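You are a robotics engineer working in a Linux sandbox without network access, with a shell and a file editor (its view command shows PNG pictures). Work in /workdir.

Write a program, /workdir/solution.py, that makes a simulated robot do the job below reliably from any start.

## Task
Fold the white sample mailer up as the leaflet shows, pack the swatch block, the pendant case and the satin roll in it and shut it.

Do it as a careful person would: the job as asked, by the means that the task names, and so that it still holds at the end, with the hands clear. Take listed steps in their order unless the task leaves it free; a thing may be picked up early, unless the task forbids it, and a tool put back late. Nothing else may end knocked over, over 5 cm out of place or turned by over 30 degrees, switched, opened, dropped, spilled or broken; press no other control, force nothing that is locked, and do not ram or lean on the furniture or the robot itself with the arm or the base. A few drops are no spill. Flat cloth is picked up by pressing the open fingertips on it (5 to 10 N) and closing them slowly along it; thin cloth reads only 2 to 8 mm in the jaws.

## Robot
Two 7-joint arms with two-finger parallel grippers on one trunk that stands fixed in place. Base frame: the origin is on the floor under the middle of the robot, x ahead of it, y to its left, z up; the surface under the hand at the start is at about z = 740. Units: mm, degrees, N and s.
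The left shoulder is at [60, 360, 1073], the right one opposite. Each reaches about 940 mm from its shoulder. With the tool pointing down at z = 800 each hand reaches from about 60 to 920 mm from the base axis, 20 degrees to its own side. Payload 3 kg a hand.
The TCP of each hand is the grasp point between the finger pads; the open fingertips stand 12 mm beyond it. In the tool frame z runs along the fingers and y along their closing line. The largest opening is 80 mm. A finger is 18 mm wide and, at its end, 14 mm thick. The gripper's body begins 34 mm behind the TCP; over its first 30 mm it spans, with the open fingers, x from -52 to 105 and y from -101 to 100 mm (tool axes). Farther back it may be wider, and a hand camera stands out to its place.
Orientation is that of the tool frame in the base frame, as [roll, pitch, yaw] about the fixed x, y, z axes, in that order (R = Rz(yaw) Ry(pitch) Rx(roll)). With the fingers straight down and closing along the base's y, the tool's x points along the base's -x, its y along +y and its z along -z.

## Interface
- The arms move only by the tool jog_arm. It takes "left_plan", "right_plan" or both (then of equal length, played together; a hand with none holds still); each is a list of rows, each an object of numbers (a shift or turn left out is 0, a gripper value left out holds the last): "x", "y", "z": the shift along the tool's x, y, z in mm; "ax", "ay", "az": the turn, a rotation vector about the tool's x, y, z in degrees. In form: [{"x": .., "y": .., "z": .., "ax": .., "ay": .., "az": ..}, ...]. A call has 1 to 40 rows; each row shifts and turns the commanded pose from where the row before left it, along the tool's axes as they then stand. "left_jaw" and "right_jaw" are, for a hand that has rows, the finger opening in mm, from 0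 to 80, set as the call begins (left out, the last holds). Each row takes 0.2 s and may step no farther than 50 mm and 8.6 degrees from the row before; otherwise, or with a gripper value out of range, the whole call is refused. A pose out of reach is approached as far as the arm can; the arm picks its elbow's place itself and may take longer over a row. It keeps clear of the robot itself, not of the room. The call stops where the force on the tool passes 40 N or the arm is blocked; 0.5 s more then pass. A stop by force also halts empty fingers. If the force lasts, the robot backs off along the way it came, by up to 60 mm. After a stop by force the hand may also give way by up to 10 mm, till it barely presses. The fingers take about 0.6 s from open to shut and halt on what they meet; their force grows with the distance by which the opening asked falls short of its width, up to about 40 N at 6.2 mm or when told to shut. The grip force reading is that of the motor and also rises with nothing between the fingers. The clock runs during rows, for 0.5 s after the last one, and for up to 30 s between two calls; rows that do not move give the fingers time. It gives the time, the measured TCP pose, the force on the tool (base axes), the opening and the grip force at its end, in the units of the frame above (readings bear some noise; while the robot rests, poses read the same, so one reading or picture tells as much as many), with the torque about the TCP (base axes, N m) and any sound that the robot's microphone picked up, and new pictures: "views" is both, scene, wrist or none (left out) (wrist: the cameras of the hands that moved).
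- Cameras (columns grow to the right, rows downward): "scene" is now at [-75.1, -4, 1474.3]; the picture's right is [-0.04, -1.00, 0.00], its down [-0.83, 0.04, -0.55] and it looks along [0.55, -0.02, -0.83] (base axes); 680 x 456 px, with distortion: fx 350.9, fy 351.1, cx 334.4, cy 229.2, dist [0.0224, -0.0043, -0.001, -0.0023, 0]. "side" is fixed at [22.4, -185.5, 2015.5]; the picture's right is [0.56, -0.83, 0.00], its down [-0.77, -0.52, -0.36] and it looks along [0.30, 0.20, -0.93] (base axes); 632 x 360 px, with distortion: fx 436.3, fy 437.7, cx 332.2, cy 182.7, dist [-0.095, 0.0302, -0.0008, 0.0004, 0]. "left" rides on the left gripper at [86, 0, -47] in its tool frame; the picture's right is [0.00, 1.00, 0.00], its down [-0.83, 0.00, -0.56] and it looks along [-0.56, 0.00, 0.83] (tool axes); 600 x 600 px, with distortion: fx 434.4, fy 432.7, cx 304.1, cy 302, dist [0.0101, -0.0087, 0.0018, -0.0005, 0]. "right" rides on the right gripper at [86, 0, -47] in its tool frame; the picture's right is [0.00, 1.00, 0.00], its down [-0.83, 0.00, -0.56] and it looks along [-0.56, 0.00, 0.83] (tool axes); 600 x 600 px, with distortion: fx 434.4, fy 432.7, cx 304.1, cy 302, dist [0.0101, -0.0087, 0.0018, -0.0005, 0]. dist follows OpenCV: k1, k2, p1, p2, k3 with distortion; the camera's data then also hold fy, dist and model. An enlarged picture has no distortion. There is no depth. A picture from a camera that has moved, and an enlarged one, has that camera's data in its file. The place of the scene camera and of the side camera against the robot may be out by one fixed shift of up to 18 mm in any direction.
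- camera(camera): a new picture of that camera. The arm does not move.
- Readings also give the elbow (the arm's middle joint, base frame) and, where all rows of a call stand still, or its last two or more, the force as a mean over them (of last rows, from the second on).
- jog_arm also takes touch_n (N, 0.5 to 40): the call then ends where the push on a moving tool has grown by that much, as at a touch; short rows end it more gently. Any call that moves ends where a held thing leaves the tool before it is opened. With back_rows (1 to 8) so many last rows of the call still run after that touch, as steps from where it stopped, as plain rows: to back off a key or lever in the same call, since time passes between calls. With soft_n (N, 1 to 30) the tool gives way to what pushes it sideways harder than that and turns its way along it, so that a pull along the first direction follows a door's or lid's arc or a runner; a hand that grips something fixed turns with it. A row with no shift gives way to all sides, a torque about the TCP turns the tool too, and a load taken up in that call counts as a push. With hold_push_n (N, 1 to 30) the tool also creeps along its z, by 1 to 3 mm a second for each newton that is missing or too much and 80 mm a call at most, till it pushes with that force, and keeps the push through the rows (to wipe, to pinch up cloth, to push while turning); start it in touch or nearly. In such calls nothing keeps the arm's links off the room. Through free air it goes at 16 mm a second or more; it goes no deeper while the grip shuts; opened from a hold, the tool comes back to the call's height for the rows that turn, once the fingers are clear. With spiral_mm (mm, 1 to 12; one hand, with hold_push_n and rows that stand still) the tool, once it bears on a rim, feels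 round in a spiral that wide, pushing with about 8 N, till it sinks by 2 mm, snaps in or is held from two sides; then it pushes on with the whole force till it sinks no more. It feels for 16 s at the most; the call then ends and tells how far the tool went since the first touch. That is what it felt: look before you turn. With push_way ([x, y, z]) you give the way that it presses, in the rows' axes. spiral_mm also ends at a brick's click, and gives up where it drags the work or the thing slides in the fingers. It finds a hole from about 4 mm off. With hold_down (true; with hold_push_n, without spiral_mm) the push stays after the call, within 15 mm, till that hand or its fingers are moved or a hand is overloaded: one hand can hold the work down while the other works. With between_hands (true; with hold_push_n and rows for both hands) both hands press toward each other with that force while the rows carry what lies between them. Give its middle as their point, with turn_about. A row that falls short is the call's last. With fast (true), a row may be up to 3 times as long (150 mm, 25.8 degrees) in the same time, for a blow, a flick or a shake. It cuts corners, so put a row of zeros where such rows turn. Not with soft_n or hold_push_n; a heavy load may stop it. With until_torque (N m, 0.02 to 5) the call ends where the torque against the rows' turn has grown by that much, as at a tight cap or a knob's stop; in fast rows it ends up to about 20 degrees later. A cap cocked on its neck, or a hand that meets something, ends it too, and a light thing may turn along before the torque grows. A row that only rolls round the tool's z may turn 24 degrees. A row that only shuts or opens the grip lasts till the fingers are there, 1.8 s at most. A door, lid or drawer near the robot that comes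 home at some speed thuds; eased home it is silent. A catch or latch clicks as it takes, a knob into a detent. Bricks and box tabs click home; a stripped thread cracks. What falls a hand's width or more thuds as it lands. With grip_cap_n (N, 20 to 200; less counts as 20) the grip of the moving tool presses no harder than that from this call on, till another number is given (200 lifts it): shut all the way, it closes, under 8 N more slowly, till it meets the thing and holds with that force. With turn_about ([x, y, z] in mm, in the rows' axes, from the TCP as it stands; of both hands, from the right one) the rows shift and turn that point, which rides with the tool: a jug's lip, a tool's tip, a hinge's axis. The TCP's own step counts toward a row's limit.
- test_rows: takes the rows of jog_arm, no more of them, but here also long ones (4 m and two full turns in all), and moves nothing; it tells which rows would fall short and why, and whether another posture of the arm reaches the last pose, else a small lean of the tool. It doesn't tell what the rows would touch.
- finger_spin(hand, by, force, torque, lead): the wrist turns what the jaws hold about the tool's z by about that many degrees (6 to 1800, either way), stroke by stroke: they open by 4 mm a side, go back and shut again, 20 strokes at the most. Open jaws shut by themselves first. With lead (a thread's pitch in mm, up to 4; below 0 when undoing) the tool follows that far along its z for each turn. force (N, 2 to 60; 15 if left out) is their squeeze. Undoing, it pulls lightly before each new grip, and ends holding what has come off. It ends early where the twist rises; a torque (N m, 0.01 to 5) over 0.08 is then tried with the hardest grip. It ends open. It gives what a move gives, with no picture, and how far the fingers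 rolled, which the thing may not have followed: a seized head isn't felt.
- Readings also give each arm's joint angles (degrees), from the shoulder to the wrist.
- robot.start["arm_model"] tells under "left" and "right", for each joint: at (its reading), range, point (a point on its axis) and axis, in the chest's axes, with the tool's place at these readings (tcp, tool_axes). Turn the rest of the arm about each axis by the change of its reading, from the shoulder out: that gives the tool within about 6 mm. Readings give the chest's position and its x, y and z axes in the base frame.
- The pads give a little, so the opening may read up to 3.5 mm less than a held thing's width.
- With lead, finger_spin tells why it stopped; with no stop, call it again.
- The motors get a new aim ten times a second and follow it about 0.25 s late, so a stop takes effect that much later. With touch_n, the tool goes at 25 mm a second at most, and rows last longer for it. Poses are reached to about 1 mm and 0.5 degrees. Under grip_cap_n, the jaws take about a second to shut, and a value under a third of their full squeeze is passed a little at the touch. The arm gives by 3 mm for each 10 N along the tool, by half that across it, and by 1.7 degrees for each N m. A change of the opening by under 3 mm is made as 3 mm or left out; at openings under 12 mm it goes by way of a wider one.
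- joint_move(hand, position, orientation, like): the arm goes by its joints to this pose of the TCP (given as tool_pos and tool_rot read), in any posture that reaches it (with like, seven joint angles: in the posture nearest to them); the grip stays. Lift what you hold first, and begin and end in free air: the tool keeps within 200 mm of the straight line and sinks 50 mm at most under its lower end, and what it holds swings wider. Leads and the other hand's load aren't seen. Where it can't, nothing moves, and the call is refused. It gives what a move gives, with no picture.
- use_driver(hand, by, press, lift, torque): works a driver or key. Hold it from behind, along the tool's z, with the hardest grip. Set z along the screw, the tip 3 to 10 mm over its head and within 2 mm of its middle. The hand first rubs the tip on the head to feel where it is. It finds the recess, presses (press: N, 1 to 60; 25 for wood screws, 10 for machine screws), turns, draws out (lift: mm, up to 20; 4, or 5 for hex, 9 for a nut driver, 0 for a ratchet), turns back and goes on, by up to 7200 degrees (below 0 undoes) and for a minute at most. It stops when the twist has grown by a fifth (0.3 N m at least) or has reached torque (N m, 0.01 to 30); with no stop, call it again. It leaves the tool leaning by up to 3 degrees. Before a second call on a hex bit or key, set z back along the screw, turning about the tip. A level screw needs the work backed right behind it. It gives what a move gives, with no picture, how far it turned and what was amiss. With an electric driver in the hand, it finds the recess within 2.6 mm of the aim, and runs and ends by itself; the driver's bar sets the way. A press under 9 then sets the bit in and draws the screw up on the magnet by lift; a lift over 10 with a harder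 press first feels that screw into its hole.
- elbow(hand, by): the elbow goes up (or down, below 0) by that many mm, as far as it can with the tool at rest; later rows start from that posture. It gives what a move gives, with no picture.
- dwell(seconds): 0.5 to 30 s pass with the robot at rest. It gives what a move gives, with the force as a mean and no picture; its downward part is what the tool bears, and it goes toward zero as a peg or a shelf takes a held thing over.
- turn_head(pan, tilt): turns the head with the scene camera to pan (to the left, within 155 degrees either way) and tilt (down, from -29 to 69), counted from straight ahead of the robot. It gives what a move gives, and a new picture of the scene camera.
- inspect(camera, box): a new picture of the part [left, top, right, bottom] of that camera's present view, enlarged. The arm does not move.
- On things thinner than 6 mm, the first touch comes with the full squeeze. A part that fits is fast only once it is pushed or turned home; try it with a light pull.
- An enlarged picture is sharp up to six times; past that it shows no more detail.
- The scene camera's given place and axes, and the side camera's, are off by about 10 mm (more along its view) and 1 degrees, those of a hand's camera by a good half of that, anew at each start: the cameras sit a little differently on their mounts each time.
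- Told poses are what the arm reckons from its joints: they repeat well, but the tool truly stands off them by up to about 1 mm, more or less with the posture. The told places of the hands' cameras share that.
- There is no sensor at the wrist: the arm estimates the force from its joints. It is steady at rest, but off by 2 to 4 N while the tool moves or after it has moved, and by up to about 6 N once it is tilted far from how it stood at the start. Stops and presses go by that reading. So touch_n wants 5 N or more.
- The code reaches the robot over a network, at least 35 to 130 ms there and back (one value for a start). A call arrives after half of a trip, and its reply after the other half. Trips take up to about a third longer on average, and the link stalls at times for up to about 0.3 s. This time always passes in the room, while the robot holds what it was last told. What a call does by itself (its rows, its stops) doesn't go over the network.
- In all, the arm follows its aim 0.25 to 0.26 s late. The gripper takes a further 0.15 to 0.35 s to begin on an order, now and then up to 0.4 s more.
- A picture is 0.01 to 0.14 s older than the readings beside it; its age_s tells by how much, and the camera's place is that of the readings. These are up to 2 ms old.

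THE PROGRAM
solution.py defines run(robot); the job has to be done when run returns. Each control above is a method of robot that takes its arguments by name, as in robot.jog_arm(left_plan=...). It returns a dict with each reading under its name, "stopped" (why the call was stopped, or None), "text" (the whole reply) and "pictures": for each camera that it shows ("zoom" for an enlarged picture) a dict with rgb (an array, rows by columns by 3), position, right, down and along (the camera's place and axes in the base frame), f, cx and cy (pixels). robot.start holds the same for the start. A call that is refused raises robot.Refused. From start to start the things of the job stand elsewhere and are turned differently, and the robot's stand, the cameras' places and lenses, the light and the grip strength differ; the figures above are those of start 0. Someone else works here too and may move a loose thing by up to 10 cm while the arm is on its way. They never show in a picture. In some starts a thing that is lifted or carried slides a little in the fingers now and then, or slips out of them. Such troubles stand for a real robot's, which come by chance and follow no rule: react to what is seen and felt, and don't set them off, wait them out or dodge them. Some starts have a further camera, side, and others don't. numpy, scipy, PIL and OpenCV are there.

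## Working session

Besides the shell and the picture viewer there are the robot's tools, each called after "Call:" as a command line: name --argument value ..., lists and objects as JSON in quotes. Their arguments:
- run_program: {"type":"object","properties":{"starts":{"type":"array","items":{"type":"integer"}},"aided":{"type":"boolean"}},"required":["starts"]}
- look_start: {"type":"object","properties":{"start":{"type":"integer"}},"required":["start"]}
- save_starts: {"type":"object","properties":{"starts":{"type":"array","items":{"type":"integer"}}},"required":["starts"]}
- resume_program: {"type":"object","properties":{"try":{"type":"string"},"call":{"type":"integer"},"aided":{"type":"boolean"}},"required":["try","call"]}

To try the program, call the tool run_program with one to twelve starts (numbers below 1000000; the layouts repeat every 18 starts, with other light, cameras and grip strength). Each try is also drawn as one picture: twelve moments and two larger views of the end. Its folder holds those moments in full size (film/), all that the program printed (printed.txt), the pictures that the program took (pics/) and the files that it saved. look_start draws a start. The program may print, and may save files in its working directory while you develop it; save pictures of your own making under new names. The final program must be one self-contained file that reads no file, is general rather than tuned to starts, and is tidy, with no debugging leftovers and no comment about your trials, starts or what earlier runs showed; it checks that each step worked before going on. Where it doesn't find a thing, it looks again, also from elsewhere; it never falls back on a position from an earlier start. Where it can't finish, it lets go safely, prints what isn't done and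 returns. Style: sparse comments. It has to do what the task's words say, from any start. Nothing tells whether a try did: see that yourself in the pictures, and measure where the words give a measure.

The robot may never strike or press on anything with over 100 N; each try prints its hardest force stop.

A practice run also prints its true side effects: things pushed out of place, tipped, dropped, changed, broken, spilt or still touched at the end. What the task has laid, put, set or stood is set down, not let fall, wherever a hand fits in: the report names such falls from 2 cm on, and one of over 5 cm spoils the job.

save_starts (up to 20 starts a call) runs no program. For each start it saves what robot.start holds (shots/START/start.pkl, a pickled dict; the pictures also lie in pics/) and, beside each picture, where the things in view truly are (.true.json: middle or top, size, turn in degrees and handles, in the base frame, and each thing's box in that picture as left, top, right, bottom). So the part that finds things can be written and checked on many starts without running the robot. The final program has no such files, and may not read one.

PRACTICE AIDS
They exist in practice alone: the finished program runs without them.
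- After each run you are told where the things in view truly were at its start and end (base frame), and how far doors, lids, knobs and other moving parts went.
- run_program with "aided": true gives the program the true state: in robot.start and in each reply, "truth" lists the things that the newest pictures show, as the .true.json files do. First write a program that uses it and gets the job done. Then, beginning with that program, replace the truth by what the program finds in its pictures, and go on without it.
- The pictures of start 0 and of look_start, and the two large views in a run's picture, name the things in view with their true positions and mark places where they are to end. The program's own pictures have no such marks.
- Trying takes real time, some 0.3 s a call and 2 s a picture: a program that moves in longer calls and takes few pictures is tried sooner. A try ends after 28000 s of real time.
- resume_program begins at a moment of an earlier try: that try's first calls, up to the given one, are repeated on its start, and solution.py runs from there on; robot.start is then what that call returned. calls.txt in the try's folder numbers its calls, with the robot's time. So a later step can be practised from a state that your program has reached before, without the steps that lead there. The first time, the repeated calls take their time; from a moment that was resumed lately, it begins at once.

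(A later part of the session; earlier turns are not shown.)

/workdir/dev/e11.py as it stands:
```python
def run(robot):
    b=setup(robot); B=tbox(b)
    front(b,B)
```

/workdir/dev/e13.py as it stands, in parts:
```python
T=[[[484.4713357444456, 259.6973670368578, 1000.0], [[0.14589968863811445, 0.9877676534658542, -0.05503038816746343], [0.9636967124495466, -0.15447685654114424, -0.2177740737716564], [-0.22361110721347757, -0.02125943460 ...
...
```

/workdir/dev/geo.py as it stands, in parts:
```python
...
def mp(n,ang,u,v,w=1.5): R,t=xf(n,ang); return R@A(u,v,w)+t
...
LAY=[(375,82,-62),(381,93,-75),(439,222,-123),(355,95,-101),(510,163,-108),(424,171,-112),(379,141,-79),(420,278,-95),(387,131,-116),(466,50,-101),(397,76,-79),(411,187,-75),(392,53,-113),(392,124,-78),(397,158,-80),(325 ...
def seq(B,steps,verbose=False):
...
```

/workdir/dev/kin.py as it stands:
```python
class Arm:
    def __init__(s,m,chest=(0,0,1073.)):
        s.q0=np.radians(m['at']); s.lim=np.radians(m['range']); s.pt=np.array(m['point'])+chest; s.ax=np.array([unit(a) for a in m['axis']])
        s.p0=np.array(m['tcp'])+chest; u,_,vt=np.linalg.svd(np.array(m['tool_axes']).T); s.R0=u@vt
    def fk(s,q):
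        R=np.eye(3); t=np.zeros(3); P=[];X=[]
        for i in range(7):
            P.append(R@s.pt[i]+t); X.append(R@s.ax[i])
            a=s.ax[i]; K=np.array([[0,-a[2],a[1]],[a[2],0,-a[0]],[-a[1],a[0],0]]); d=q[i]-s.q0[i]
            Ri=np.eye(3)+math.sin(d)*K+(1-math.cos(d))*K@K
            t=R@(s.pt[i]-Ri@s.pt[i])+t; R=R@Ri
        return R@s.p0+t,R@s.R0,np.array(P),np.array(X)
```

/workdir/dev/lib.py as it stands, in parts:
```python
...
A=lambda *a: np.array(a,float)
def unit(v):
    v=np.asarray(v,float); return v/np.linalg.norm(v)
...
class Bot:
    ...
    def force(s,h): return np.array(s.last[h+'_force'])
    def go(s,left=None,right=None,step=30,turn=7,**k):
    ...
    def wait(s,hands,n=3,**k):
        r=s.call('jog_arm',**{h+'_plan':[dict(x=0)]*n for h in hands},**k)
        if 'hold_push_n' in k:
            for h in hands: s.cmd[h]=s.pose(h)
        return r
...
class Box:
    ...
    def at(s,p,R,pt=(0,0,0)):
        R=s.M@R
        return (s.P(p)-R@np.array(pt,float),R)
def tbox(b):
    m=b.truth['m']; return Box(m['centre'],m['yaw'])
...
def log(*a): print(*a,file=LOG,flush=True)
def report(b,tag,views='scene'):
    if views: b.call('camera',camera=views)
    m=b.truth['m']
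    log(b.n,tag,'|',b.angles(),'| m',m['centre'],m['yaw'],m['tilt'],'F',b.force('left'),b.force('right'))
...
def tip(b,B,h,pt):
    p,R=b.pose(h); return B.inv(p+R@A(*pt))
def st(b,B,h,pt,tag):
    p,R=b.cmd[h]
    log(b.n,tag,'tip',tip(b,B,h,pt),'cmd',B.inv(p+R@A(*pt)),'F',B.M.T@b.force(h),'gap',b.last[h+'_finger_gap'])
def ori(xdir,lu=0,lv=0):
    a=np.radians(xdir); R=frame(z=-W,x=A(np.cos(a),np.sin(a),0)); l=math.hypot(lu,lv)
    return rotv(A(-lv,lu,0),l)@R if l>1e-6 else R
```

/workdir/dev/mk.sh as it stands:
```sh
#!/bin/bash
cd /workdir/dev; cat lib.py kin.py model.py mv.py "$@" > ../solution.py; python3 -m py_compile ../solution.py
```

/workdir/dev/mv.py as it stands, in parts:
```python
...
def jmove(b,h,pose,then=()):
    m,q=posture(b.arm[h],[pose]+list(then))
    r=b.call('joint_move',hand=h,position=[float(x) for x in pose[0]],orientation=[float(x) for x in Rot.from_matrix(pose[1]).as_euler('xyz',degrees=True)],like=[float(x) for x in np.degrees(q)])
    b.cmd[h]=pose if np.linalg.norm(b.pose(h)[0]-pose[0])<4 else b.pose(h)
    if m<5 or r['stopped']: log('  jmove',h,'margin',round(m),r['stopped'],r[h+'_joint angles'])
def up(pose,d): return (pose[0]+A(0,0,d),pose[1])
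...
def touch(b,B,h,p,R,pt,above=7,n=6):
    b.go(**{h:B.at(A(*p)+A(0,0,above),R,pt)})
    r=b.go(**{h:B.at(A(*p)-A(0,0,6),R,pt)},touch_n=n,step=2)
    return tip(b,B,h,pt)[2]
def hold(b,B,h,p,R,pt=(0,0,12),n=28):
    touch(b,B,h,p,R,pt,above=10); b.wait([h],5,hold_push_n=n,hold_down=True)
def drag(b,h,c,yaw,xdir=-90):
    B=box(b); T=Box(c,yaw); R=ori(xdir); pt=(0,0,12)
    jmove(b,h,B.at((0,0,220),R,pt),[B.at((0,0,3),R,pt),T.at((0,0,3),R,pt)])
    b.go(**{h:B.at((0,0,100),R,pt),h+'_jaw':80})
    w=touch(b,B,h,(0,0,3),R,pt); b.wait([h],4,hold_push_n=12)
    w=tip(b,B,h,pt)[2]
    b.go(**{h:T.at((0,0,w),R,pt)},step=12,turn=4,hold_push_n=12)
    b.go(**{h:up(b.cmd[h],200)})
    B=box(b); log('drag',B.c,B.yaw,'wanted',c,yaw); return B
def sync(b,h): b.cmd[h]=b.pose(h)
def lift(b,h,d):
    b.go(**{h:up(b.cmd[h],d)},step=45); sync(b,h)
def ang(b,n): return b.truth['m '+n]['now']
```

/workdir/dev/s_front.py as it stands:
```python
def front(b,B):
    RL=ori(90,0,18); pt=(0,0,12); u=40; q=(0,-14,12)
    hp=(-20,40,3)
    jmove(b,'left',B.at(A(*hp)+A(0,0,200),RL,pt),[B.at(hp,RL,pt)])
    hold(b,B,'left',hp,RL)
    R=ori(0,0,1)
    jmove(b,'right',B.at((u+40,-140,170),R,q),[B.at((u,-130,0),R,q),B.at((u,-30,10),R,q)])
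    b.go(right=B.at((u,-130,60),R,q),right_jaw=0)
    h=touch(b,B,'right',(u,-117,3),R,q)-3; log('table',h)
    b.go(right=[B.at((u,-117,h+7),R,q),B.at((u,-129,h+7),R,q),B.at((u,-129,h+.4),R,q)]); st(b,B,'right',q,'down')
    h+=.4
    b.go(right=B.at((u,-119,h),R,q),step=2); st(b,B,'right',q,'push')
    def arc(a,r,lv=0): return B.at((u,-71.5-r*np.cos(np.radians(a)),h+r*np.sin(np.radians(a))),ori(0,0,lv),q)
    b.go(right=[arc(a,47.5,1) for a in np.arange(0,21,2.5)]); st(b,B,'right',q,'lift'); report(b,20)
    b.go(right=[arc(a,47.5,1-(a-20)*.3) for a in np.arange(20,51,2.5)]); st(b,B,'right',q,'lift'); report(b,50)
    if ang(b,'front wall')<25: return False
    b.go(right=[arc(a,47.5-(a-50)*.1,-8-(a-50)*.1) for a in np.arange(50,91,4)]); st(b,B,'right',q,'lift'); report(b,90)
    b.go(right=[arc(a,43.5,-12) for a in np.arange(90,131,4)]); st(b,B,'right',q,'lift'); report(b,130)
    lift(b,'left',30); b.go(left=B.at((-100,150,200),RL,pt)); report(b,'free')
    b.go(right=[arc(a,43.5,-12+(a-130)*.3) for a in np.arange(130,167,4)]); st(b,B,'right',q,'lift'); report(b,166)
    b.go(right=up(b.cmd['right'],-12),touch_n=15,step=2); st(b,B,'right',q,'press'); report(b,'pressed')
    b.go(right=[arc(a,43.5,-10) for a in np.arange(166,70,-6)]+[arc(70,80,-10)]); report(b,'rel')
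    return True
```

View /workdir/runs/021_start3/film.png

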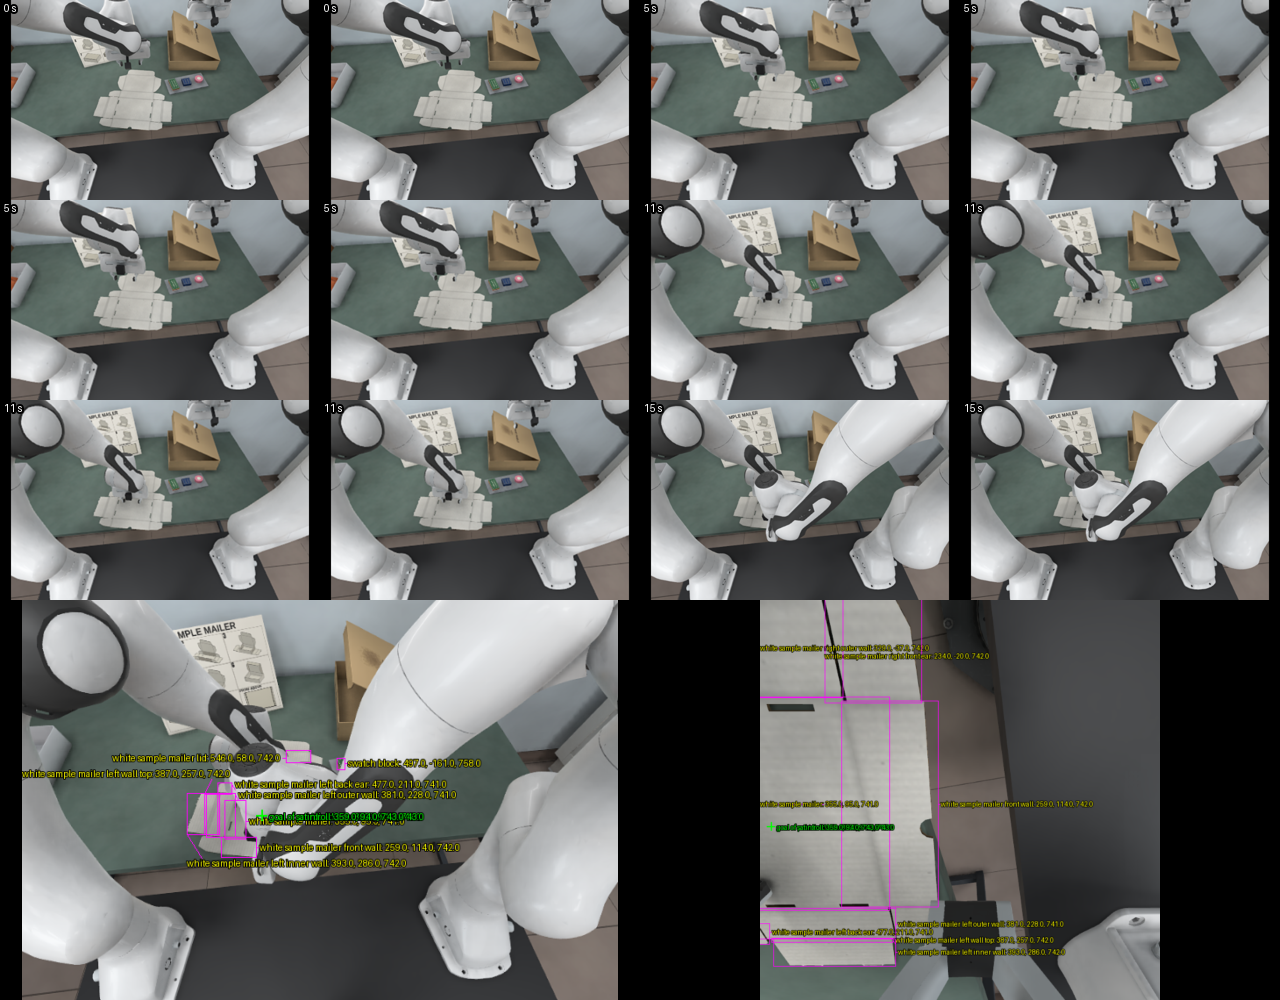

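```bash
cd /workdir; cat >> dev/lib.py <<'EOF'
def hori(xdir,lean):
    a=np.radians(xdir); return ori(xdir,lean*np.cos(a),lean*np.sin(a))
EOF
cat > dev/t2.py <<'EOF'
exec(open('/workdir/dev/geo.py').read())
def steps(xd,lean,hp,u,lu):
    S=[]
    for a,lv,k in ((0,0,0),(50,-8,.7),(90,-12,1),(125,-14,1)):
        e=mp('F',{'F':a},u,-123.5+(8 if a>80 else 0),0)
        S.append(({'F':a},{'left':((*hp,3),hori(xd,lean),(0,0,12),80),'right':(e,ori(0,lu*k,lv),(0,-14,12),0)}))
    return S
for xd,lean,hp in ((90,18,(-20,40)),(120,19,(-20,40)),(135,19,(-20,40)),(150,19,(-20,50)),(180,19,(-20,60)),(-45,-35,(-20,45)),(-90,-35,(-20,40))):
    print(xd,lean,hp)
    for i in (0,2,12,15,17):
        x,y,yaw=LAY[i]; print('   ',i,seq(Box((x,y),yaw),steps(xd,lean,hp,40,12)))
EOF
python3 dev/t2.py
```

```text
90 18 (-20, 40)
    0 lim 20 aa 21 hh 15 card 7 tab 17 arm 107 liml 32 limr 20
    2 lim 34 aa 11 hh 15 card 7 tab 17 arm 107 liml 34 limr 51
    12 lim 30 aa 10 hh 15 card 7 tab 17 arm 107 liml 47 limr 30
    15 lim 11 aa 18 hh 15 card 7 tab 17 arm 107 liml 36 limr 11
    17 lim 47 aa 26 hh 15 card 7 tab 17 arm 107 liml 47 limr 51
120 19 (-20, 40)
    0 lim 20 aa 23 hh 26 card 7 tab 17 arm 107 liml 30 limr 20
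    2 lim 43 aa 21 hh 26 card 7 tab 17 arm 107 liml 43 limr 51
    12 lim 30 aa 20 hh 26 card 7 tab 17 arm 107 liml 47 limr 30
    15 lim 11 aa 23 hh 26 card 7 tab 17 arm 107 liml 33 limr 11
    17 lim 44 aa 29 hh 26 card 7 tab 17 arm 107 liml 44 limr 51
135 19 (-20, 40)
    0 lim 20 aa 23 hh 27 card 7 tab 17 arm 107 liml 29 limr 20
    2 lim 41 aa 24 hh 27 card 7 tab 17 arm 107 liml 41 limr 51
    12 lim 30 aa 22 hh 27 card 7 tab 17 arm 107 liml 45 limr 30
    15 lim 11 aa 23 hh 27 card 7 tab 17 arm 107 liml 32 limr 11
    17 lim 42 aa 28 hh 27 card 7 tab 17 arm 107 liml 42 limr 51
150 19 (-20, 50)
    0 lim 20 aa 26 hh 36 card 7 tab 17 arm 107 liml 30 limr 20
    2 lim 42 aa 30 hh 36 card 7 tab 17 arm 107 liml 42 limr 51
    12 lim 30 aa 26 hh 36 card 7 tab 17 arm 107 liml 44 limr 30
    15 lim 11 aa 25 hh 36 card 7 tab 17 arm 107 liml 32 limr 11
    17 lim 42 aa 27 hh 36 card 7 tab 17 arm 107 liml 42 limr 51
180 19 (-20, 60)
    0 lim 20 aa 26 hh 28 card -1 tab 17 arm 106 liml 34 limr 20
    2 lim 39 aa 29 hh 28 card -1 tab 17 arm 106 liml 39 limr 51
    12 lim 30 aa 24 hh 28 card -1 tab 17 arm 106 liml 42 limr 30
    15 lim 11 aa 25 hh 28 card -1 tab 17 arm 106 liml 35 limr 11
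    17 lim 41 aa 19 hh 28 card -1 tab 17 arm 106 liml 41 limr 51
-45 -35 (-20, 45)
    0 lim 20 aa 75 hh 6 card 7 tab 12 arm 89 liml 32 limr 20
    2 lim 51 aa 80 hh 6 card 7 tab 12 arm 89 liml 55 limr 51
    12 lim 30 aa 73 hh 6 card 7 tab 12 arm 89 liml 55 limr 30
    15 lim 11 aa 73 hh 6 card 7 tab 12 arm 89 liml 37 limr 11
    17 lim 45 aa 70 hh 6 card 7 tab 12 arm 89 liml 45 limr 51
-90 -35 (-20, 40)
    0 lim 20 aa 45 hh 26 card 7 tab 12 arm 90 liml 41 limr 20
    2 lim 51 aa 53 hh 26 card 7 tab 12 arm 90 liml 56 limr 51
    12 lim 30 aa 48 hh 26 card 7 tab 12 arm 90 liml 59 limr 30
    15 lim 11 aa 45 hh 26 card 7 tab 12 arm 90 liml 47 limr 11
    17 lim 51 aa 46 hh 26 card 7 tab 12 arm 90 liml 58 limr 51
```

```bash
cd /workdir; python3 - <<'EOF'
s=open('dev/mv.py').read()
s=s.replace("touch(b,B,h,p,R,pt,above=10); b.wait([h],5,hold_push_n=n,hold_down=True)","touch(b,B,h,p,R,pt,above=10); b.wait([h],5,hold_push_n=n,hold_down=True,push_way=[float(x) for x in -b.cmd[h][1][2]])")
open('dev/mv.py','w').write(s)
s=open('dev/s_front.py').read()
s=s.replace("RL=ori(90,0,18); pt=(0,0,12)","RL=hori(-90,-35); pt=(-6,0,12)").replace("B.at((u+40,-140,170),R,q)","B.at((u+60,-150,150),R,q)").replace("b.go(right=B.at((u,-130,60),R,q),right_jaw=0)","b.go(right=B.at((u,-130,30),R,q),right_jaw=0)")
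s=s.replace("ori(0,0,lv),q)","ori(0,min(12,max(0,a-20)*.2) if a<130 else 12-(a-130)*.3,lv),q)")
open('dev/s_front.py','w').write(s)
EOF
dev/mk.sh s_front.py e11.py
```

```text
(no output)
```

Call:
run_program --starts '[3]' --aided true

```text
start 3: the program ran to its end; ended at 24 s after 14 calls; force stops 0; side effects: sample mailer is still touched; picture: runs/023_start3/film.png
truly, at the start (base frame, mm): white sample mailer middle [355.0, 95.0, 741.0], turned -101.0 degrees; swatch block middle [497.0, -161.0, 758.0], turned 12.0 degrees; white sample mailer inside top [359.0, 94.0, 743.0], turned -101.0 degrees; pendant case middle [510.0, -245.0, 758.0], turned 5.0 degrees; satin roll middle [522.0, -329.0, 758.0], turned 9.0 degrees; white sample mailer back wall middle [452.0, 76.0, 741.0], turned to -0.0 degrees (shut 90.0, open 0.0); mailing box lid middle [797.0, -336.0, 900.0], turned to 25.8 degrees (shut 0.0, open 125.0); white sample mailer lid middle [546.0, 58.0, 741.0], turned to 0.0 degrees (shut 90.0, open 0.0); white sample mailer left lid wing middle [572.0, 172.0, 741.0], turned to 0.0 degrees (shut 90.0, open 0.0); white sample mailer left back ear middle [477.0, 211.0, 741.0], turned to 0.0 degrees (shut 90.0, open 0.0); white sample mailer right lid wing middle [527.0, -57.0, 741.0], turned to 0.0 degrees (shut 90.0, open 0.0); white sample mailer right back ear middle [424.0, -58.0, 741.0], turned to 0.0 degrees (shut 90.0, open 0.0); white sample mailer tuck flap middle [637.0, 40.0, 741.0], turned to 0.0 degrees (shut 90.0, open 0.0); white sample mailer left outer wall middle [381.0, 228.0, 741.0], turned to 0.0 degrees (shut 90.0, open 0.0); white sample mailer right outer wall middle [329.0, -37.0, 741.0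], turned to 0.0 degrees (shut 90.0, open 0.0); white sample mailer left wall top middle [387.0, 257.0, 741.0], turned to 0.0 degrees (shut 90.0, open 0.0)
truly, at the end (base frame, mm): white sample mailer middle [360.0, 94.0, 741.0], turned -101.0 degrees; swatch block middle [497.0, -161.0, 758.0], turned 12.0 degrees; white sample mailer inside top [364.0, 93.0, 743.0], turned -101.0 degrees; pendant case middle [510.0, -245.0, 758.0], turned 5.0 degrees; satin roll middle [522.0, -329.0, 758.0], turned 9.0 degrees; white sample mailer back wall middle [456.0, 76.0, 742.0], turned to 0.1 degrees (shut 90.0, open 0.0); white sample mailer front wall middle [264.0, 112.0, 746.0], turned to 10.2 degrees (shut 90.0, open 0.0); white sample mailer right front ear middle [240.0, -23.0, 746.0], turned to -0.0 degrees (shut 90.0, open 0.0); white sample mailer left outer wall middle [385.0, 226.0, 742.0], turned to 0.5 degrees (shut 90.0, open 0.0); white sample mailer left back ear middle [480.0, 210.0, 742.0], turned to 0.1 degrees (shut 90.0, open 0.0); white sample mailer lid middle [551.0, 58.0, 742.0], turned to -0.1 degrees (shut 90.0, open 0.0); white sample mailer left wall top middle [390.0, 256.0, 742.0], turned to -0.0 degrees (shut 90.0, open 0.0); white sample mailer right outer wall middle [335.0, -39.0, 742.0], turned to 0.4 degrees (shut 90.0, open 0.0); white sample mailer right back ear middle [430.0, -59.0, 742.0], turned to 0.0 degrees (shut 90.0, open 0.0); white sample mailer left lid wing middle [575.0, 172.0, 742.0], turned to 0.0 degrees (shut 90.0, open 0.0); white sample mailer right wall top middle [329.0, -68.0, 742.0], turned to -0.0 degrees (shut 90.0, open 0.0)
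truly, parts that move: white sample mailer back wall turns from 90 (shut) to 0 (open) degrees: -0 at the start, -0 to 0.9 on the way, 0.1 at the end; mailing box lid turns from 0 (shut) to 125 (open) degrees: 25.8 at the start, 25.8 to 25.8 on the way, 25.8 at the end; white sample mailer lid turns from 90 (shut) to 0 (open) degrees: 0 at the start, -0.1 to 0 on the way, -0.1 at the end; white sample mailer left lid wing turns from 90 (shut) to 0 (open) degrees: 0 at the start, 0 to 0 on the way, 0 at the end; white sample mailer left back ear turns from 90 (shut) to 0 (open) degrees: 0 at the start, 0 to 0.1 on the way, 0.1 at the end; white sample mailer right lid wing turns from 90 (shut) to 0 (open) degrees: 0 at the start, 0 to 0 on the way, 0 at the end; white sample mailer right back ear turns from 90 (shut) to 0 (open) degrees: 0 at the start, 0 to 0 on the way, 0 at the end; white sample mailer tuck flap turns from 90 (shut) to 0 (open) degrees: 0 at the start, 0 to 0 on the way, 0 at the end
```

```bash
cd /workdir; d=$(ls -d runs/* | tail -1); cat $d/log.txt
```

```text
table 0.3334659439681218
9 down tip [  39.6 -128.7    0.2] cmd [  40.  -129.     0.7] F [0.8 0.8 0.9] gap 0.0
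10 push tip [  39.8 -122.3    0.7] cmd [  40.  -119.     0.7] F [ 2.6 -8.6  1.2] gap 0.0
11 lift tip [  40.9 -119.3   14.8] cmd [  40.  -116.1   17. ] F [ 2.4 -7.1 -5.6] gap 0.0
12 20 | B=1 F=12 | m [357.0, 94.0, 743.0] -101.0 1 F [-0.7  1.6 27.7] [-7.4 -1.  -5.6]
13 lift tip [  39.7 -101.9   37.5] cmd [  40.  -102.    37.1] F [ 0.2 -0.4 -2. ] gap 0.0
14 50 | F=10 | m [360.0, 94.0, 741.0] -101.0 0 F [ 3.2  1.1 28.3] [-0.4 -0.1 -2. ]
```

```bash
cd /workdir; cat > dev/s_front.py <<'EOF'
def way(b,h,d): return [float(x) for x in b.cmd[h][1].T@unit(d)]
def front(b,B):
    RL=hori(-90,-35); pt=(-6,0,12); u=40; q=(0,-14,12)
    hp=(-25,20,3)
    jmove(b,'left',B.at(A(*hp)+A(0,0,200),RL,pt),[B.at(hp,RL,pt)])
    hold(b,B,'left',hp,RL,pt,n=30)
    R=ori(0,0,1)
    jmove(b,'right',B.at((u+60,-150,150),R,q),[B.at((u,-130,0),R,q),B.at((u,-30,10),R,q)])
    b.go(right=B.at((u,-130,30),R,q),right_jaw=0)
    h=touch(b,B,'right',(u,-117,3),R,q)-3; log('table',h)
    b.go(right=[B.at((u,-117,h+7),R,q),B.at((u,-129,h+7),R,q),B.at((u,-129,h+.4),R,q)]); st(b,B,'right',q,'down')
    h+=.4; report(b,'before')
    b.go(right=B.at((u,-118,h),R,q),step=3); st(b,B,'right',q,'push'); report(b,'push')
    def arc(a,r,lv=0,dv=0): return B.at((u,dv-71.5-r*np.cos(np.radians(a)),h+r*np.sin(np.radians(a))),ori(0,min(12,max(0,a-45)*.3) if a<130 else 12-(a-130)*.3,lv),q)
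    b.go(right=[arc(a,46.5+a*.05,1,0) for a in np.arange(4,46,4)],hold_push_n=14,push_way=way(b,'right',B.M@V)); st(b,B,'right',q,'lift'); report(b,45)
    if ang(b,'front wall')<25: return False
    B=tbox(b); b.cmd['right']=(b.cmd['right'][0]+B.M@A(0,4.5,0),b.cmd['right'][1])
    b.go(right=[arc(a,47.5-(a-50)*.1,-(a-45)*.25) for a in np.arange(50,91,8)]); st(b,B,'right',q,'lift'); report(b,90)
    b.go(right=[arc(a,43.5,-12) for a in np.arange(90,131,8)]); st(b,B,'right',q,'lift'); report(b,130)
    lift(b,'left',30); b.go(left=B.at((-100,150,200),RL,pt)); report(b,'free'); B=tbox(b)
    b.go(right=[arc(a,43.5,-12+(a-130)*.3) for a in np.arange(130,167,6)]); st(b,B,'right',q,'lift'); report(b,166)
    b.go(right=up(b.cmd['right'],-12),touch_n=15,step=2); st(b,B,'right',q,'press'); report(b,'pressed')
    b.go(right=[arc(a,43.5,-10) for a in np.arange(166,70,-6)]+[arc(70,80,-10)]); report(b,'rel')
    return True
EOF
dev/mk.sh s_front.py e11.py
```

```text
(no output)
```

Call:
run_program --starts '[3]' --aided true

```text
start 3: the program ran to its end; ended at 20 s after 14 calls; force stops 1, the hardest at 40 N; side effects: sample mailer is still touched; picture: runs/024_start3/film.png
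truly, at the start (base frame, mm): white sample mailer middle [355.0, 95.0, 741.0], turned -101.0 degrees; swatch block middle [497.0, -161.0, 758.0], turned 12.0 degrees; white sample mailer inside top [359.0, 94.0, 743.0], turned -101.0 degrees; pendant case middle [510.0, -245.0, 758.0], turned 5.0 degrees; satin roll middle [522.0, -329.0, 758.0], turned 9.0 degrees; white sample mailer back wall middle [452.0, 76.0, 741.0], turned to -0.0 degrees (shut 90.0, open 0.0); mailing box lid middle [797.0, -336.0, 900.0], turned to 25.8 degrees (shut 0.0, open 125.0); white sample mailer lid middle [546.0, 58.0, 741.0], turned to 0.0 degrees (shut 90.0, open 0.0); white sample mailer left lid wing middle [572.0, 172.0, 741.0], turned to 0.0 degrees (shut 90.0, open 0.0); white sample mailer left back ear middle [477.0, 211.0, 741.0], turned to 0.0 degrees (shut 90.0, open 0.0); white sample mailer right lid wing middle [527.0, -57.0, 741.0], turned to 0.0 degrees (shut 90.0, open 0.0); white sample mailer right back ear middle [424.0, -58.0, 741.0], turned to 0.0 degrees (shut 90.0, open 0.0); white sample mailer tuck flap middle [637.0, 40.0, 741.0], turned to 0.0 degrees (shut 90.0, open 0.0); white sample mailer left outer wall middle [381.0, 228.0, 741.0], turned to 0.0 degrees (shut 90.0, open 0.0); white sample mailer right outer wall middle [329.0, -37.0, 741.0], turned to 0.0 degrees (shut 90.0, open 0.0); white sample mailer left wall top middle [387.0, 257.0, 741.0], turned to 0.0 degrees (shut 90.0, open 0.0)
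truly, at the end (base frame, mm): white sample mailer middle [374.0, 94.0, 746.0], turned -99.0 degrees; swatch block middle [497.0, -161.0, 758.0], turned 12.0 degrees; white sample mailer inside top [378.0, 93.0, 747.0], turned -99.0 degrees; pendant case middle [510.0, -245.0, 758.0], turned 5.0 degrees; satin roll middle [522.0, -329.0, 758.0], turned 9.0 degrees; white sample mailer front wall middle [280.0, 109.0, 761.0], turned to 22.2 degrees (shut 90.0, open 0.0); white sample mailer back wall middle [471.0, 78.0, 741.0], turned to 3.4 degrees (shut 90.0, open 0.0); white sample mailer right front ear middle [260.0, -27.0, 761.0], turned to 0.0 degrees (shut 90.0, open 0.0); white sample mailer left outer wall middle [395.0, 227.0, 746.0], turned to 0.3 degrees (shut 90.0, open 0.0); white sample mailer left wall top middle [400.0, 257.0, 746.0], turned to -0.0 degrees (shut 90.0, open 0.0); white sample mailer left back ear middle [491.0, 214.0, 742.0], turned to 0.0 degrees (shut 90.0, open 0.0); white sample mailer left front ear middle [303.0, 244.0, 761.0], turned to 0.0 degrees (shut 90.0, open 0.0); white sample mailer right outer wall middle [353.0, -40.0, 746.0], turned to 0.2 degrees (shut 90.0, open 0.0); white sample mailer left inner wall middle [405.0, 286.0, 746.0], turned to -0.0 degrees (shut 90.0, open 0.0); white sample mailer right back ear middle [448.0, -57.0, 742.0], turned to 0.0 degrees (shut 90.0, open 0.0); white sample mailer right wall top middle [349.0, -69.0, 746.0], turned to -0.0 degrees (shut 90.0, open 0.0)
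truly, parts that move: white sample mailer back wall turns from 90 (shut) to 0 (open) degrees: -0 at the start, -0 to 3.4 on the way, 3.4 at the end; mailing box lid turns from 0 (shut) to 125 (open) degrees: 25.8 at the start, 25.8 to 25.8 on the way, 25.8 at the end; white sample mailer lid turns from 90 (shut) to 0 (open) degrees: 0 at the start, 0 to 0 on the way, -0 at the end; white sample mailer left lid wing turns from 90 (shut) to 0 (open) degrees: 0 at the start, 0 to 0 on the way, 0 at the end; white sample mailer left back ear turns from 90 (shut) to 0 (open) degrees: 0 at the start, 0 to 0 on the way, 0 at the end; white sample mailer right lid wing turns from 90 (shut) to 0 (open) degrees: 0 at the start, 0 to 0 on the way, 0 at the end; white sample mailer right back ear turns from 90 (shut) to 0 (open) degrees: 0 at the start, 0 to 0 on the way, 0 at the end; white sample mailer tuck flap turns from 90 (shut) to 0 (open) degrees: 0 at the start, 0 to 0 on the way, 0 at the end
```

```bash
cd /workdir; d=$(ls -d runs/* | tail -1); cat $d/log.txt
```

```text
table 0.40577347899386496
9 down tip [  39.8 -128.2    0.6] cmd [  40.  -129.     0.8] F [ 1.  -0.7  1. ] gap 0.0
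10 before |  | m [355.0, 95.0, 741.0] -101.0 0 F [-6.5  3.9 31.2] [-0.9 -0.8  1. ]
  stopped: 11 stopped in row 4 (left hand): the force on the tool passed its limit at 40 N (the readings are from 
11 push tip [  40.5 -121.2    0.7] cmd [  40.5 -121.2    0.7] F [ 0.5 -0.6 -0.3] gap 0.0
12 push | Lo=1 | m [358.0, 94.0, 741.0] -101.0 0 F [-0.2 -1.3  2.5] [-0.7 -0.4 -0.3]
13 lift tip [ 41.1 -96.7  33.5] cmd [ 41.1 -96.7  33.5] F [ 3.7 -8.6 -4.7] gap 0.0
14 45 | B=3 F=22 | m [374.0, 94.0, 746.0] -99.0 3 F [ 6.7 -1.3  8.8] [-9.1 -2.  -4.7]
```

```bash
cd /workdir; python3 - <<'EOF'
s=open('dev/mv.py').read()
i=s.index('def hold('); j=s.index('def drag(')
s=s[:i]+'''def way(b,h,d): return [float(x) for x in b.cmd[h][1].T@unit(d)]
def hold(b,B,h,p,R,pt=(0,0,12),n=24,d=-W):
    b.go(**{h:B.at(A(*p)+A(0,0,10),R,pt)}); f0=b.force(h)
    b.go(**{h:B.at(A(*p)-A(0,0,6),R,pt)},touch_n=6,step=2)
    b.wait([h],5,hold_push_n=n,hold_down=True,push_way=way(b,h,B.M@d)); b.bias=f0
    log('hold',B.M.T@(b.force(h)-f0),'bias',B.M.T@f0)
'''+s[s.index('def sync('):]
open('dev/mv.py','w').write(s)
EOF
cat > dev/s_front.py <<'EOF'
def front(b,B):
    RL=hori(-90,-35); pt=(-6,0,12); u=40; q=(0,-14,12)
    hp=(-25,15,3)
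    jmove(b,'left',B.at(A(*hp)+A(0,0,200),RL,pt),[B.at(hp,RL,pt)])
    hold(b,B,'left',hp,RL,pt,n=25,d=A(0,-.42,-1))
    R=ori(0,0,1)
    def rep(t): report(b,t); log('      L',B.M.T@(b.force('left')-b.bias),'R',B.M.T@(b.force('right')-f0),tip(b,B,'right',q))
    jmove(b,'right',B.at((u+60,-150,150),R,q),[B.at((u,-130,0),R,q),B.at((u,-30,10),R,q)])
    b.go(right=B.at((u,-130,30),R,q),right_jaw=0)
    h=touch(b,B,'right',(u,-117,3),R,q)-3; log('table',h)
    b.go(right=[B.at((u,-117,h+7),R,q),B.at((u,-129,h+7),R,q),B.at((u,-129,h+.4),R,q)]); f0=b.force('right')
    h+=.4; rep('before')
    b.go(right=B.at((u,-120,h),R,q),step=3); rep('push')
    n=-(B.M.T@(b.force('right')-f0))[1]; r0=48.5-np.clip((13-n)*.35,-1,3)
    b.go(right=B.at((u,-71.5-r0,h),R,q),step=3); rep('push')
    def arc(a,r,lv=0,dv=0): return B.at((u,dv-71.5-r*np.cos(np.radians(a)),h+r*np.sin(np.radians(a))),ori(0,min(12,max(0,a-45)*.3) if a<130 else 12-(a-130)*.3,lv),q)
    b.go(right=[arc(a,r0,1,0) for a in np.arange(4,21,4)]); rep(20)
    b.go(right=[arc(a,r0,1,0) for a in np.arange(24,46,4)]); rep(45)
    if ang(b,'front wall')<25: return False
    b.go(right=[arc(a,47-(a-50)*.1,-(a-45)*.25) for a in np.arange(50,91,8)]); rep(90)
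    b.go(right=[arc(a,43.5,-12) for a in np.arange(90,131,8)]); rep(130)
    lift(b,'left',30); b.go(left=B.at((-100,150,200),RL,pt)); rep('free'); B=tbox(b)
    b.go(right=[arc(a,43.5,-12+(a-130)*.3) for a in np.arange(130,167,6)]); rep(166)
    b.go(right=up(b.cmd['right'],-12),touch_n=15,step=2); rep('pressed')
    b.go(right=[arc(a,43.5,-10) for a in np.arange(166,70,-6)]+[arc(70,80,-10)]); rep('rel')
    return True
EOF
dev/mk.sh s_front.py e11.py
```

```text
(no output)
```

Call:
run_program --starts '[3]' --aided true

```text
start 3: the program ran to its end; ended at 35 s after 31 calls; force stops 1, the hardest at 43 N; side effects: none; picture: runs/025_start3/film.png
truly, at the start (base frame, mm): white sample mailer middle [355.0, 95.0, 741.0], turned -101.0 degrees; swatch block middle [497.0, -161.0, 758.0], turned 12.0 degrees; white sample mailer inside top [359.0, 94.0, 743.0], turned -101.0 degrees; pendant case middle [510.0, -245.0, 758.0], turned 5.0 degrees; satin roll middle [522.0, -329.0, 758.0], turned 9.0 degrees; white sample mailer back wall middle [452.0, 76.0, 741.0], turned to -0.0 degrees (shut 90.0, open 0.0); mailing box lid middle [797.0, -336.0, 900.0], turned to 25.8 degrees (shut 0.0, open 125.0); white sample mailer lid middle [546.0, 58.0, 741.0], turned to 0.0 degrees (shut 90.0, open 0.0); white sample mailer left lid wing middle [572.0, 172.0, 741.0], turned to 0.0 degrees (shut 90.0, open 0.0); white sample mailer left back ear middle [477.0, 211.0, 741.0], turned to 0.0 degrees (shut 90.0, open 0.0); white sample mailer right lid wing middle [527.0, -57.0, 741.0], turned to 0.0 degrees (shut 90.0, open 0.0); white sample mailer right back ear middle [424.0, -58.0, 741.0], turned to 0.0 degrees (shut 90.0, open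 0.0); white sample mailer tuck flap middle [637.0, 40.0, 741.0], turned to 0.0 degrees (shut 90.0, open 0.0); white sample mailer left outer wall middle [381.0, 228.0, 741.0], turned to 0.0 degrees (shut 90.0, open 0.0); white sample mailer right outer wall middle [329.0, -37.0, 741.0], turned to 0.0 degrees (shut 90.0, open 0.0); white sample mailer left wall top middle [387.0, 257.0, 741.0], turned to 0.0 degrees (shut 90.0, open 0.0)
truly, at the end (base frame, mm): white sample mailer middle [388.0, 91.0, 742.0], turned -99.0 degrees; swatch block middle [497.0, -161.0, 758.0], turned 12.0 degrees; white sample mailer inside top [392.0, 90.0, 743.0], turned -99.0 degrees; pendant case middle [510.0, -245.0, 758.0], turned 5.0 degrees; satin roll middle [522.0, -329.0, 758.0], turned 9.0 degrees; white sample mailer front wall middle [313.0, 102.0, 767.0], turned to 81.3 degrees (shut 90.0, open 0.0); white sample mailer right front ear middle [290.0, -32.0, 766.0], turned to -6.2 degrees (shut 90.0, open 0.0); white sample mailer right outer wall middle [368.0, -42.0, 742.0], turned to 0.2 degrees (shut 90.0, open 0.0); white sample mailer left front ear middle [331.0, 238.0, 766.0], turned to -6.2 degrees (shut 90.0, open 0.0); white sample mailer right wall top middle [363.0, -72.0, 742.0], turned to 0.0 degrees (shut 90.0, open 0.0); white sample mailer left back ear middle [504.0, 212.0, 742.0], turned to 0.1 degrees (shut 90.0, open 0.0); white sample mailer left lid wing middle [601.0, 177.0, 742.0], turned to 0.0 degrees (shut 90.0, open 0.0); white sample mailer right inner wall middle [359.0, -101.0, 742.0], turned to 0.0 degrees (shut 90.0, open 0.0); white sample mailer back wall middle [485.0, 76.0, 742.0], turned to -0.0 degrees (shut 90.0, open 0.0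); white sample mailer left outer wall middle [408.0, 224.0, 742.0], turned to -0.0 degrees (shut 90.0, open 0.0); white sample mailer lid middle [580.0, 62.0, 741.0], turned to 0.0 degrees (shut 90.0, open 0.0)
truly, parts that move: white sample mailer back wall turns from 90 (shut) to 0 (open) degrees: -0 at the start, -0 to -0 on the way, -0 at the end; mailing box lid turns from 0 (shut) to 125 (open) degrees: 25.8 at the start, 25.8 to 25.8 on the way, 25.8 at the end; white sample mailer lid turns from 90 (shut) to 0 (open) degrees: 0 at the start, 0 to 0 on the way, 0 at the end; white sample mailer left lid wing turns from 90 (shut) to 0 (open) degrees: 0 at the start, 0 to 0 on the way, 0 at the end; white sample mailer left back ear turns from 90 (shut) to 0 (open) degrees: 0 at the start, 0 to 0.1 on the way, 0.1 at the end; white sample mailer right lid wing turns from 90 (shut) to 0 (open) degrees: 0 at the start, 0 to 0 on the way, 0 at the end; white sample mailer right back ear turns from 90 (shut) to 0 (open) degrees: 0 at the start, 0 to 0.1 on the way, 0.1 at the end; white sample mailer tuck flap turns from 90 (shut) to 0 (open) degrees: 0 at the start, 0 to 0 on the way, 0 at the end
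```

```bash
cd /workdir; d=$(ls -d runs/* | tail -1); cat $d/log.txt
```

```text
hold [-3.4  1.7 27.3] bias [ 0.6  0.1 -0.8]
table 0.281652406662829
10 before |  | m [355.0, 95.0, 741.0] -101.0 0 F [ 2.2  2.1 26.7] [0.4 0.  0.6]
      L [-3.1  1.6 27.5] R [0. 0. 0.] [  39.5 -127.6    0.2]
12 push |  | m [355.0, 95.0, 741.0] -101.0 0 F [ 2.6  1.9 26.5] [-8.3  2.1 -0.6]
      L [-3.   2.1 27.3] R [-0.4 -8.9 -1.2] [  39.3 -122.9    0.4]
14 push |  | m [355.0, 95.0, 741.0] -101.0 0 F [ 2.9  1.9 26.3] [-11.4   0.2   0.1]
      L [-3.   2.4 27.1] R [  2.1 -11.6  -0.5] [  39.4 -122.7    0.4]
16 20 | F=16 | m [356.0, 94.0, 741.0] -101.0 0 F [ 4.2  0.6 25.4] [-10.5   0.   -4.6]
      L [-2.   3.9 26.2] R [  2.1 -10.7  -5.2] [  40.7 -119.5   14.8]
18 45 | F=39 | m [357.0, 94.0, 741.0] -101.0 0 F [ 4.7  0.4 25. ] [-13.8  -2.    1. ]
      L [-1.9  4.4 25.8] R [  4.7 -13.6   0.4] [  40.9 -109.7   33.3]
20 90 | F=86 | m [357.0, 94.0, 741.0] -101.0 0 F [ 4.8  0.1 24.7] [-7.   0.5  3.1]
      L [-1.6  4.6 25.5] R [ 0.9 -7.4  2.5] [ 38.7 -72.8  45.1]
22 130 | F=130 | m [357.0, 94.0, 741.0] -101.0 0 F [ 4.5  0.3 25.1] [-2.3  0.2  4.9]
      L [-1.7  4.2 25.9] R [ 0.3 -2.7  4.3] [ 39.  -43.5  35.8]
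  SHORT left 9.8 ['time: 25.3']
25 free | F=129 | m [358.0, 94.0, 741.0] -101.0 0 F [-0.5 -0.8 -3.8] [-1.3 -1.1  5. ]
      L [ 0.3 -0.5 -3. ] R [ 1.4 -1.5  4.4] [ 38.8 -42.5  35.6]
  SHORT right 13.7 ['time: 29.5']
27 166 | F=143 Lfe=-11 Rfe=-11 | m [367.0, 95.0, 741.0] -100.0 0 F [ 0.5 -1.4 -3.1] [-5.8 -2.9 29.3]
      L [ 0.7  0.6 -2.3] R [ 4.  -5.5 28.7] [ 36.1 -28.6  24.6]
  stopped: 28 stopped in row 5 (right hand): the force on the tool passed its limit at 43 N (the readings are from
29 pressed | F=140 Lfe=-14 Rfe=-14 | m [377.0, 94.0, 741.0] -100.0 0 F [-0.7 -0.5 -2.8] [1.4 1.6 4.1]
      L [ 0.  -0.7 -2. ] R [-1.8  0.7  3.5] [ 35.3 -26.2  25.8]
31 rel | F=81 Lfe=-6 Rfe=-6 | m [388.0, 91.0, 742.0] -99.0 0 F [-0.7 -0.7 -1.8] [-0.4  0.  -1.2]
      L [ 0.2 -0.7 -1. ] R [ 0.2 -0.8 -1.8] [ 41.1 -98.3  72.7]
```

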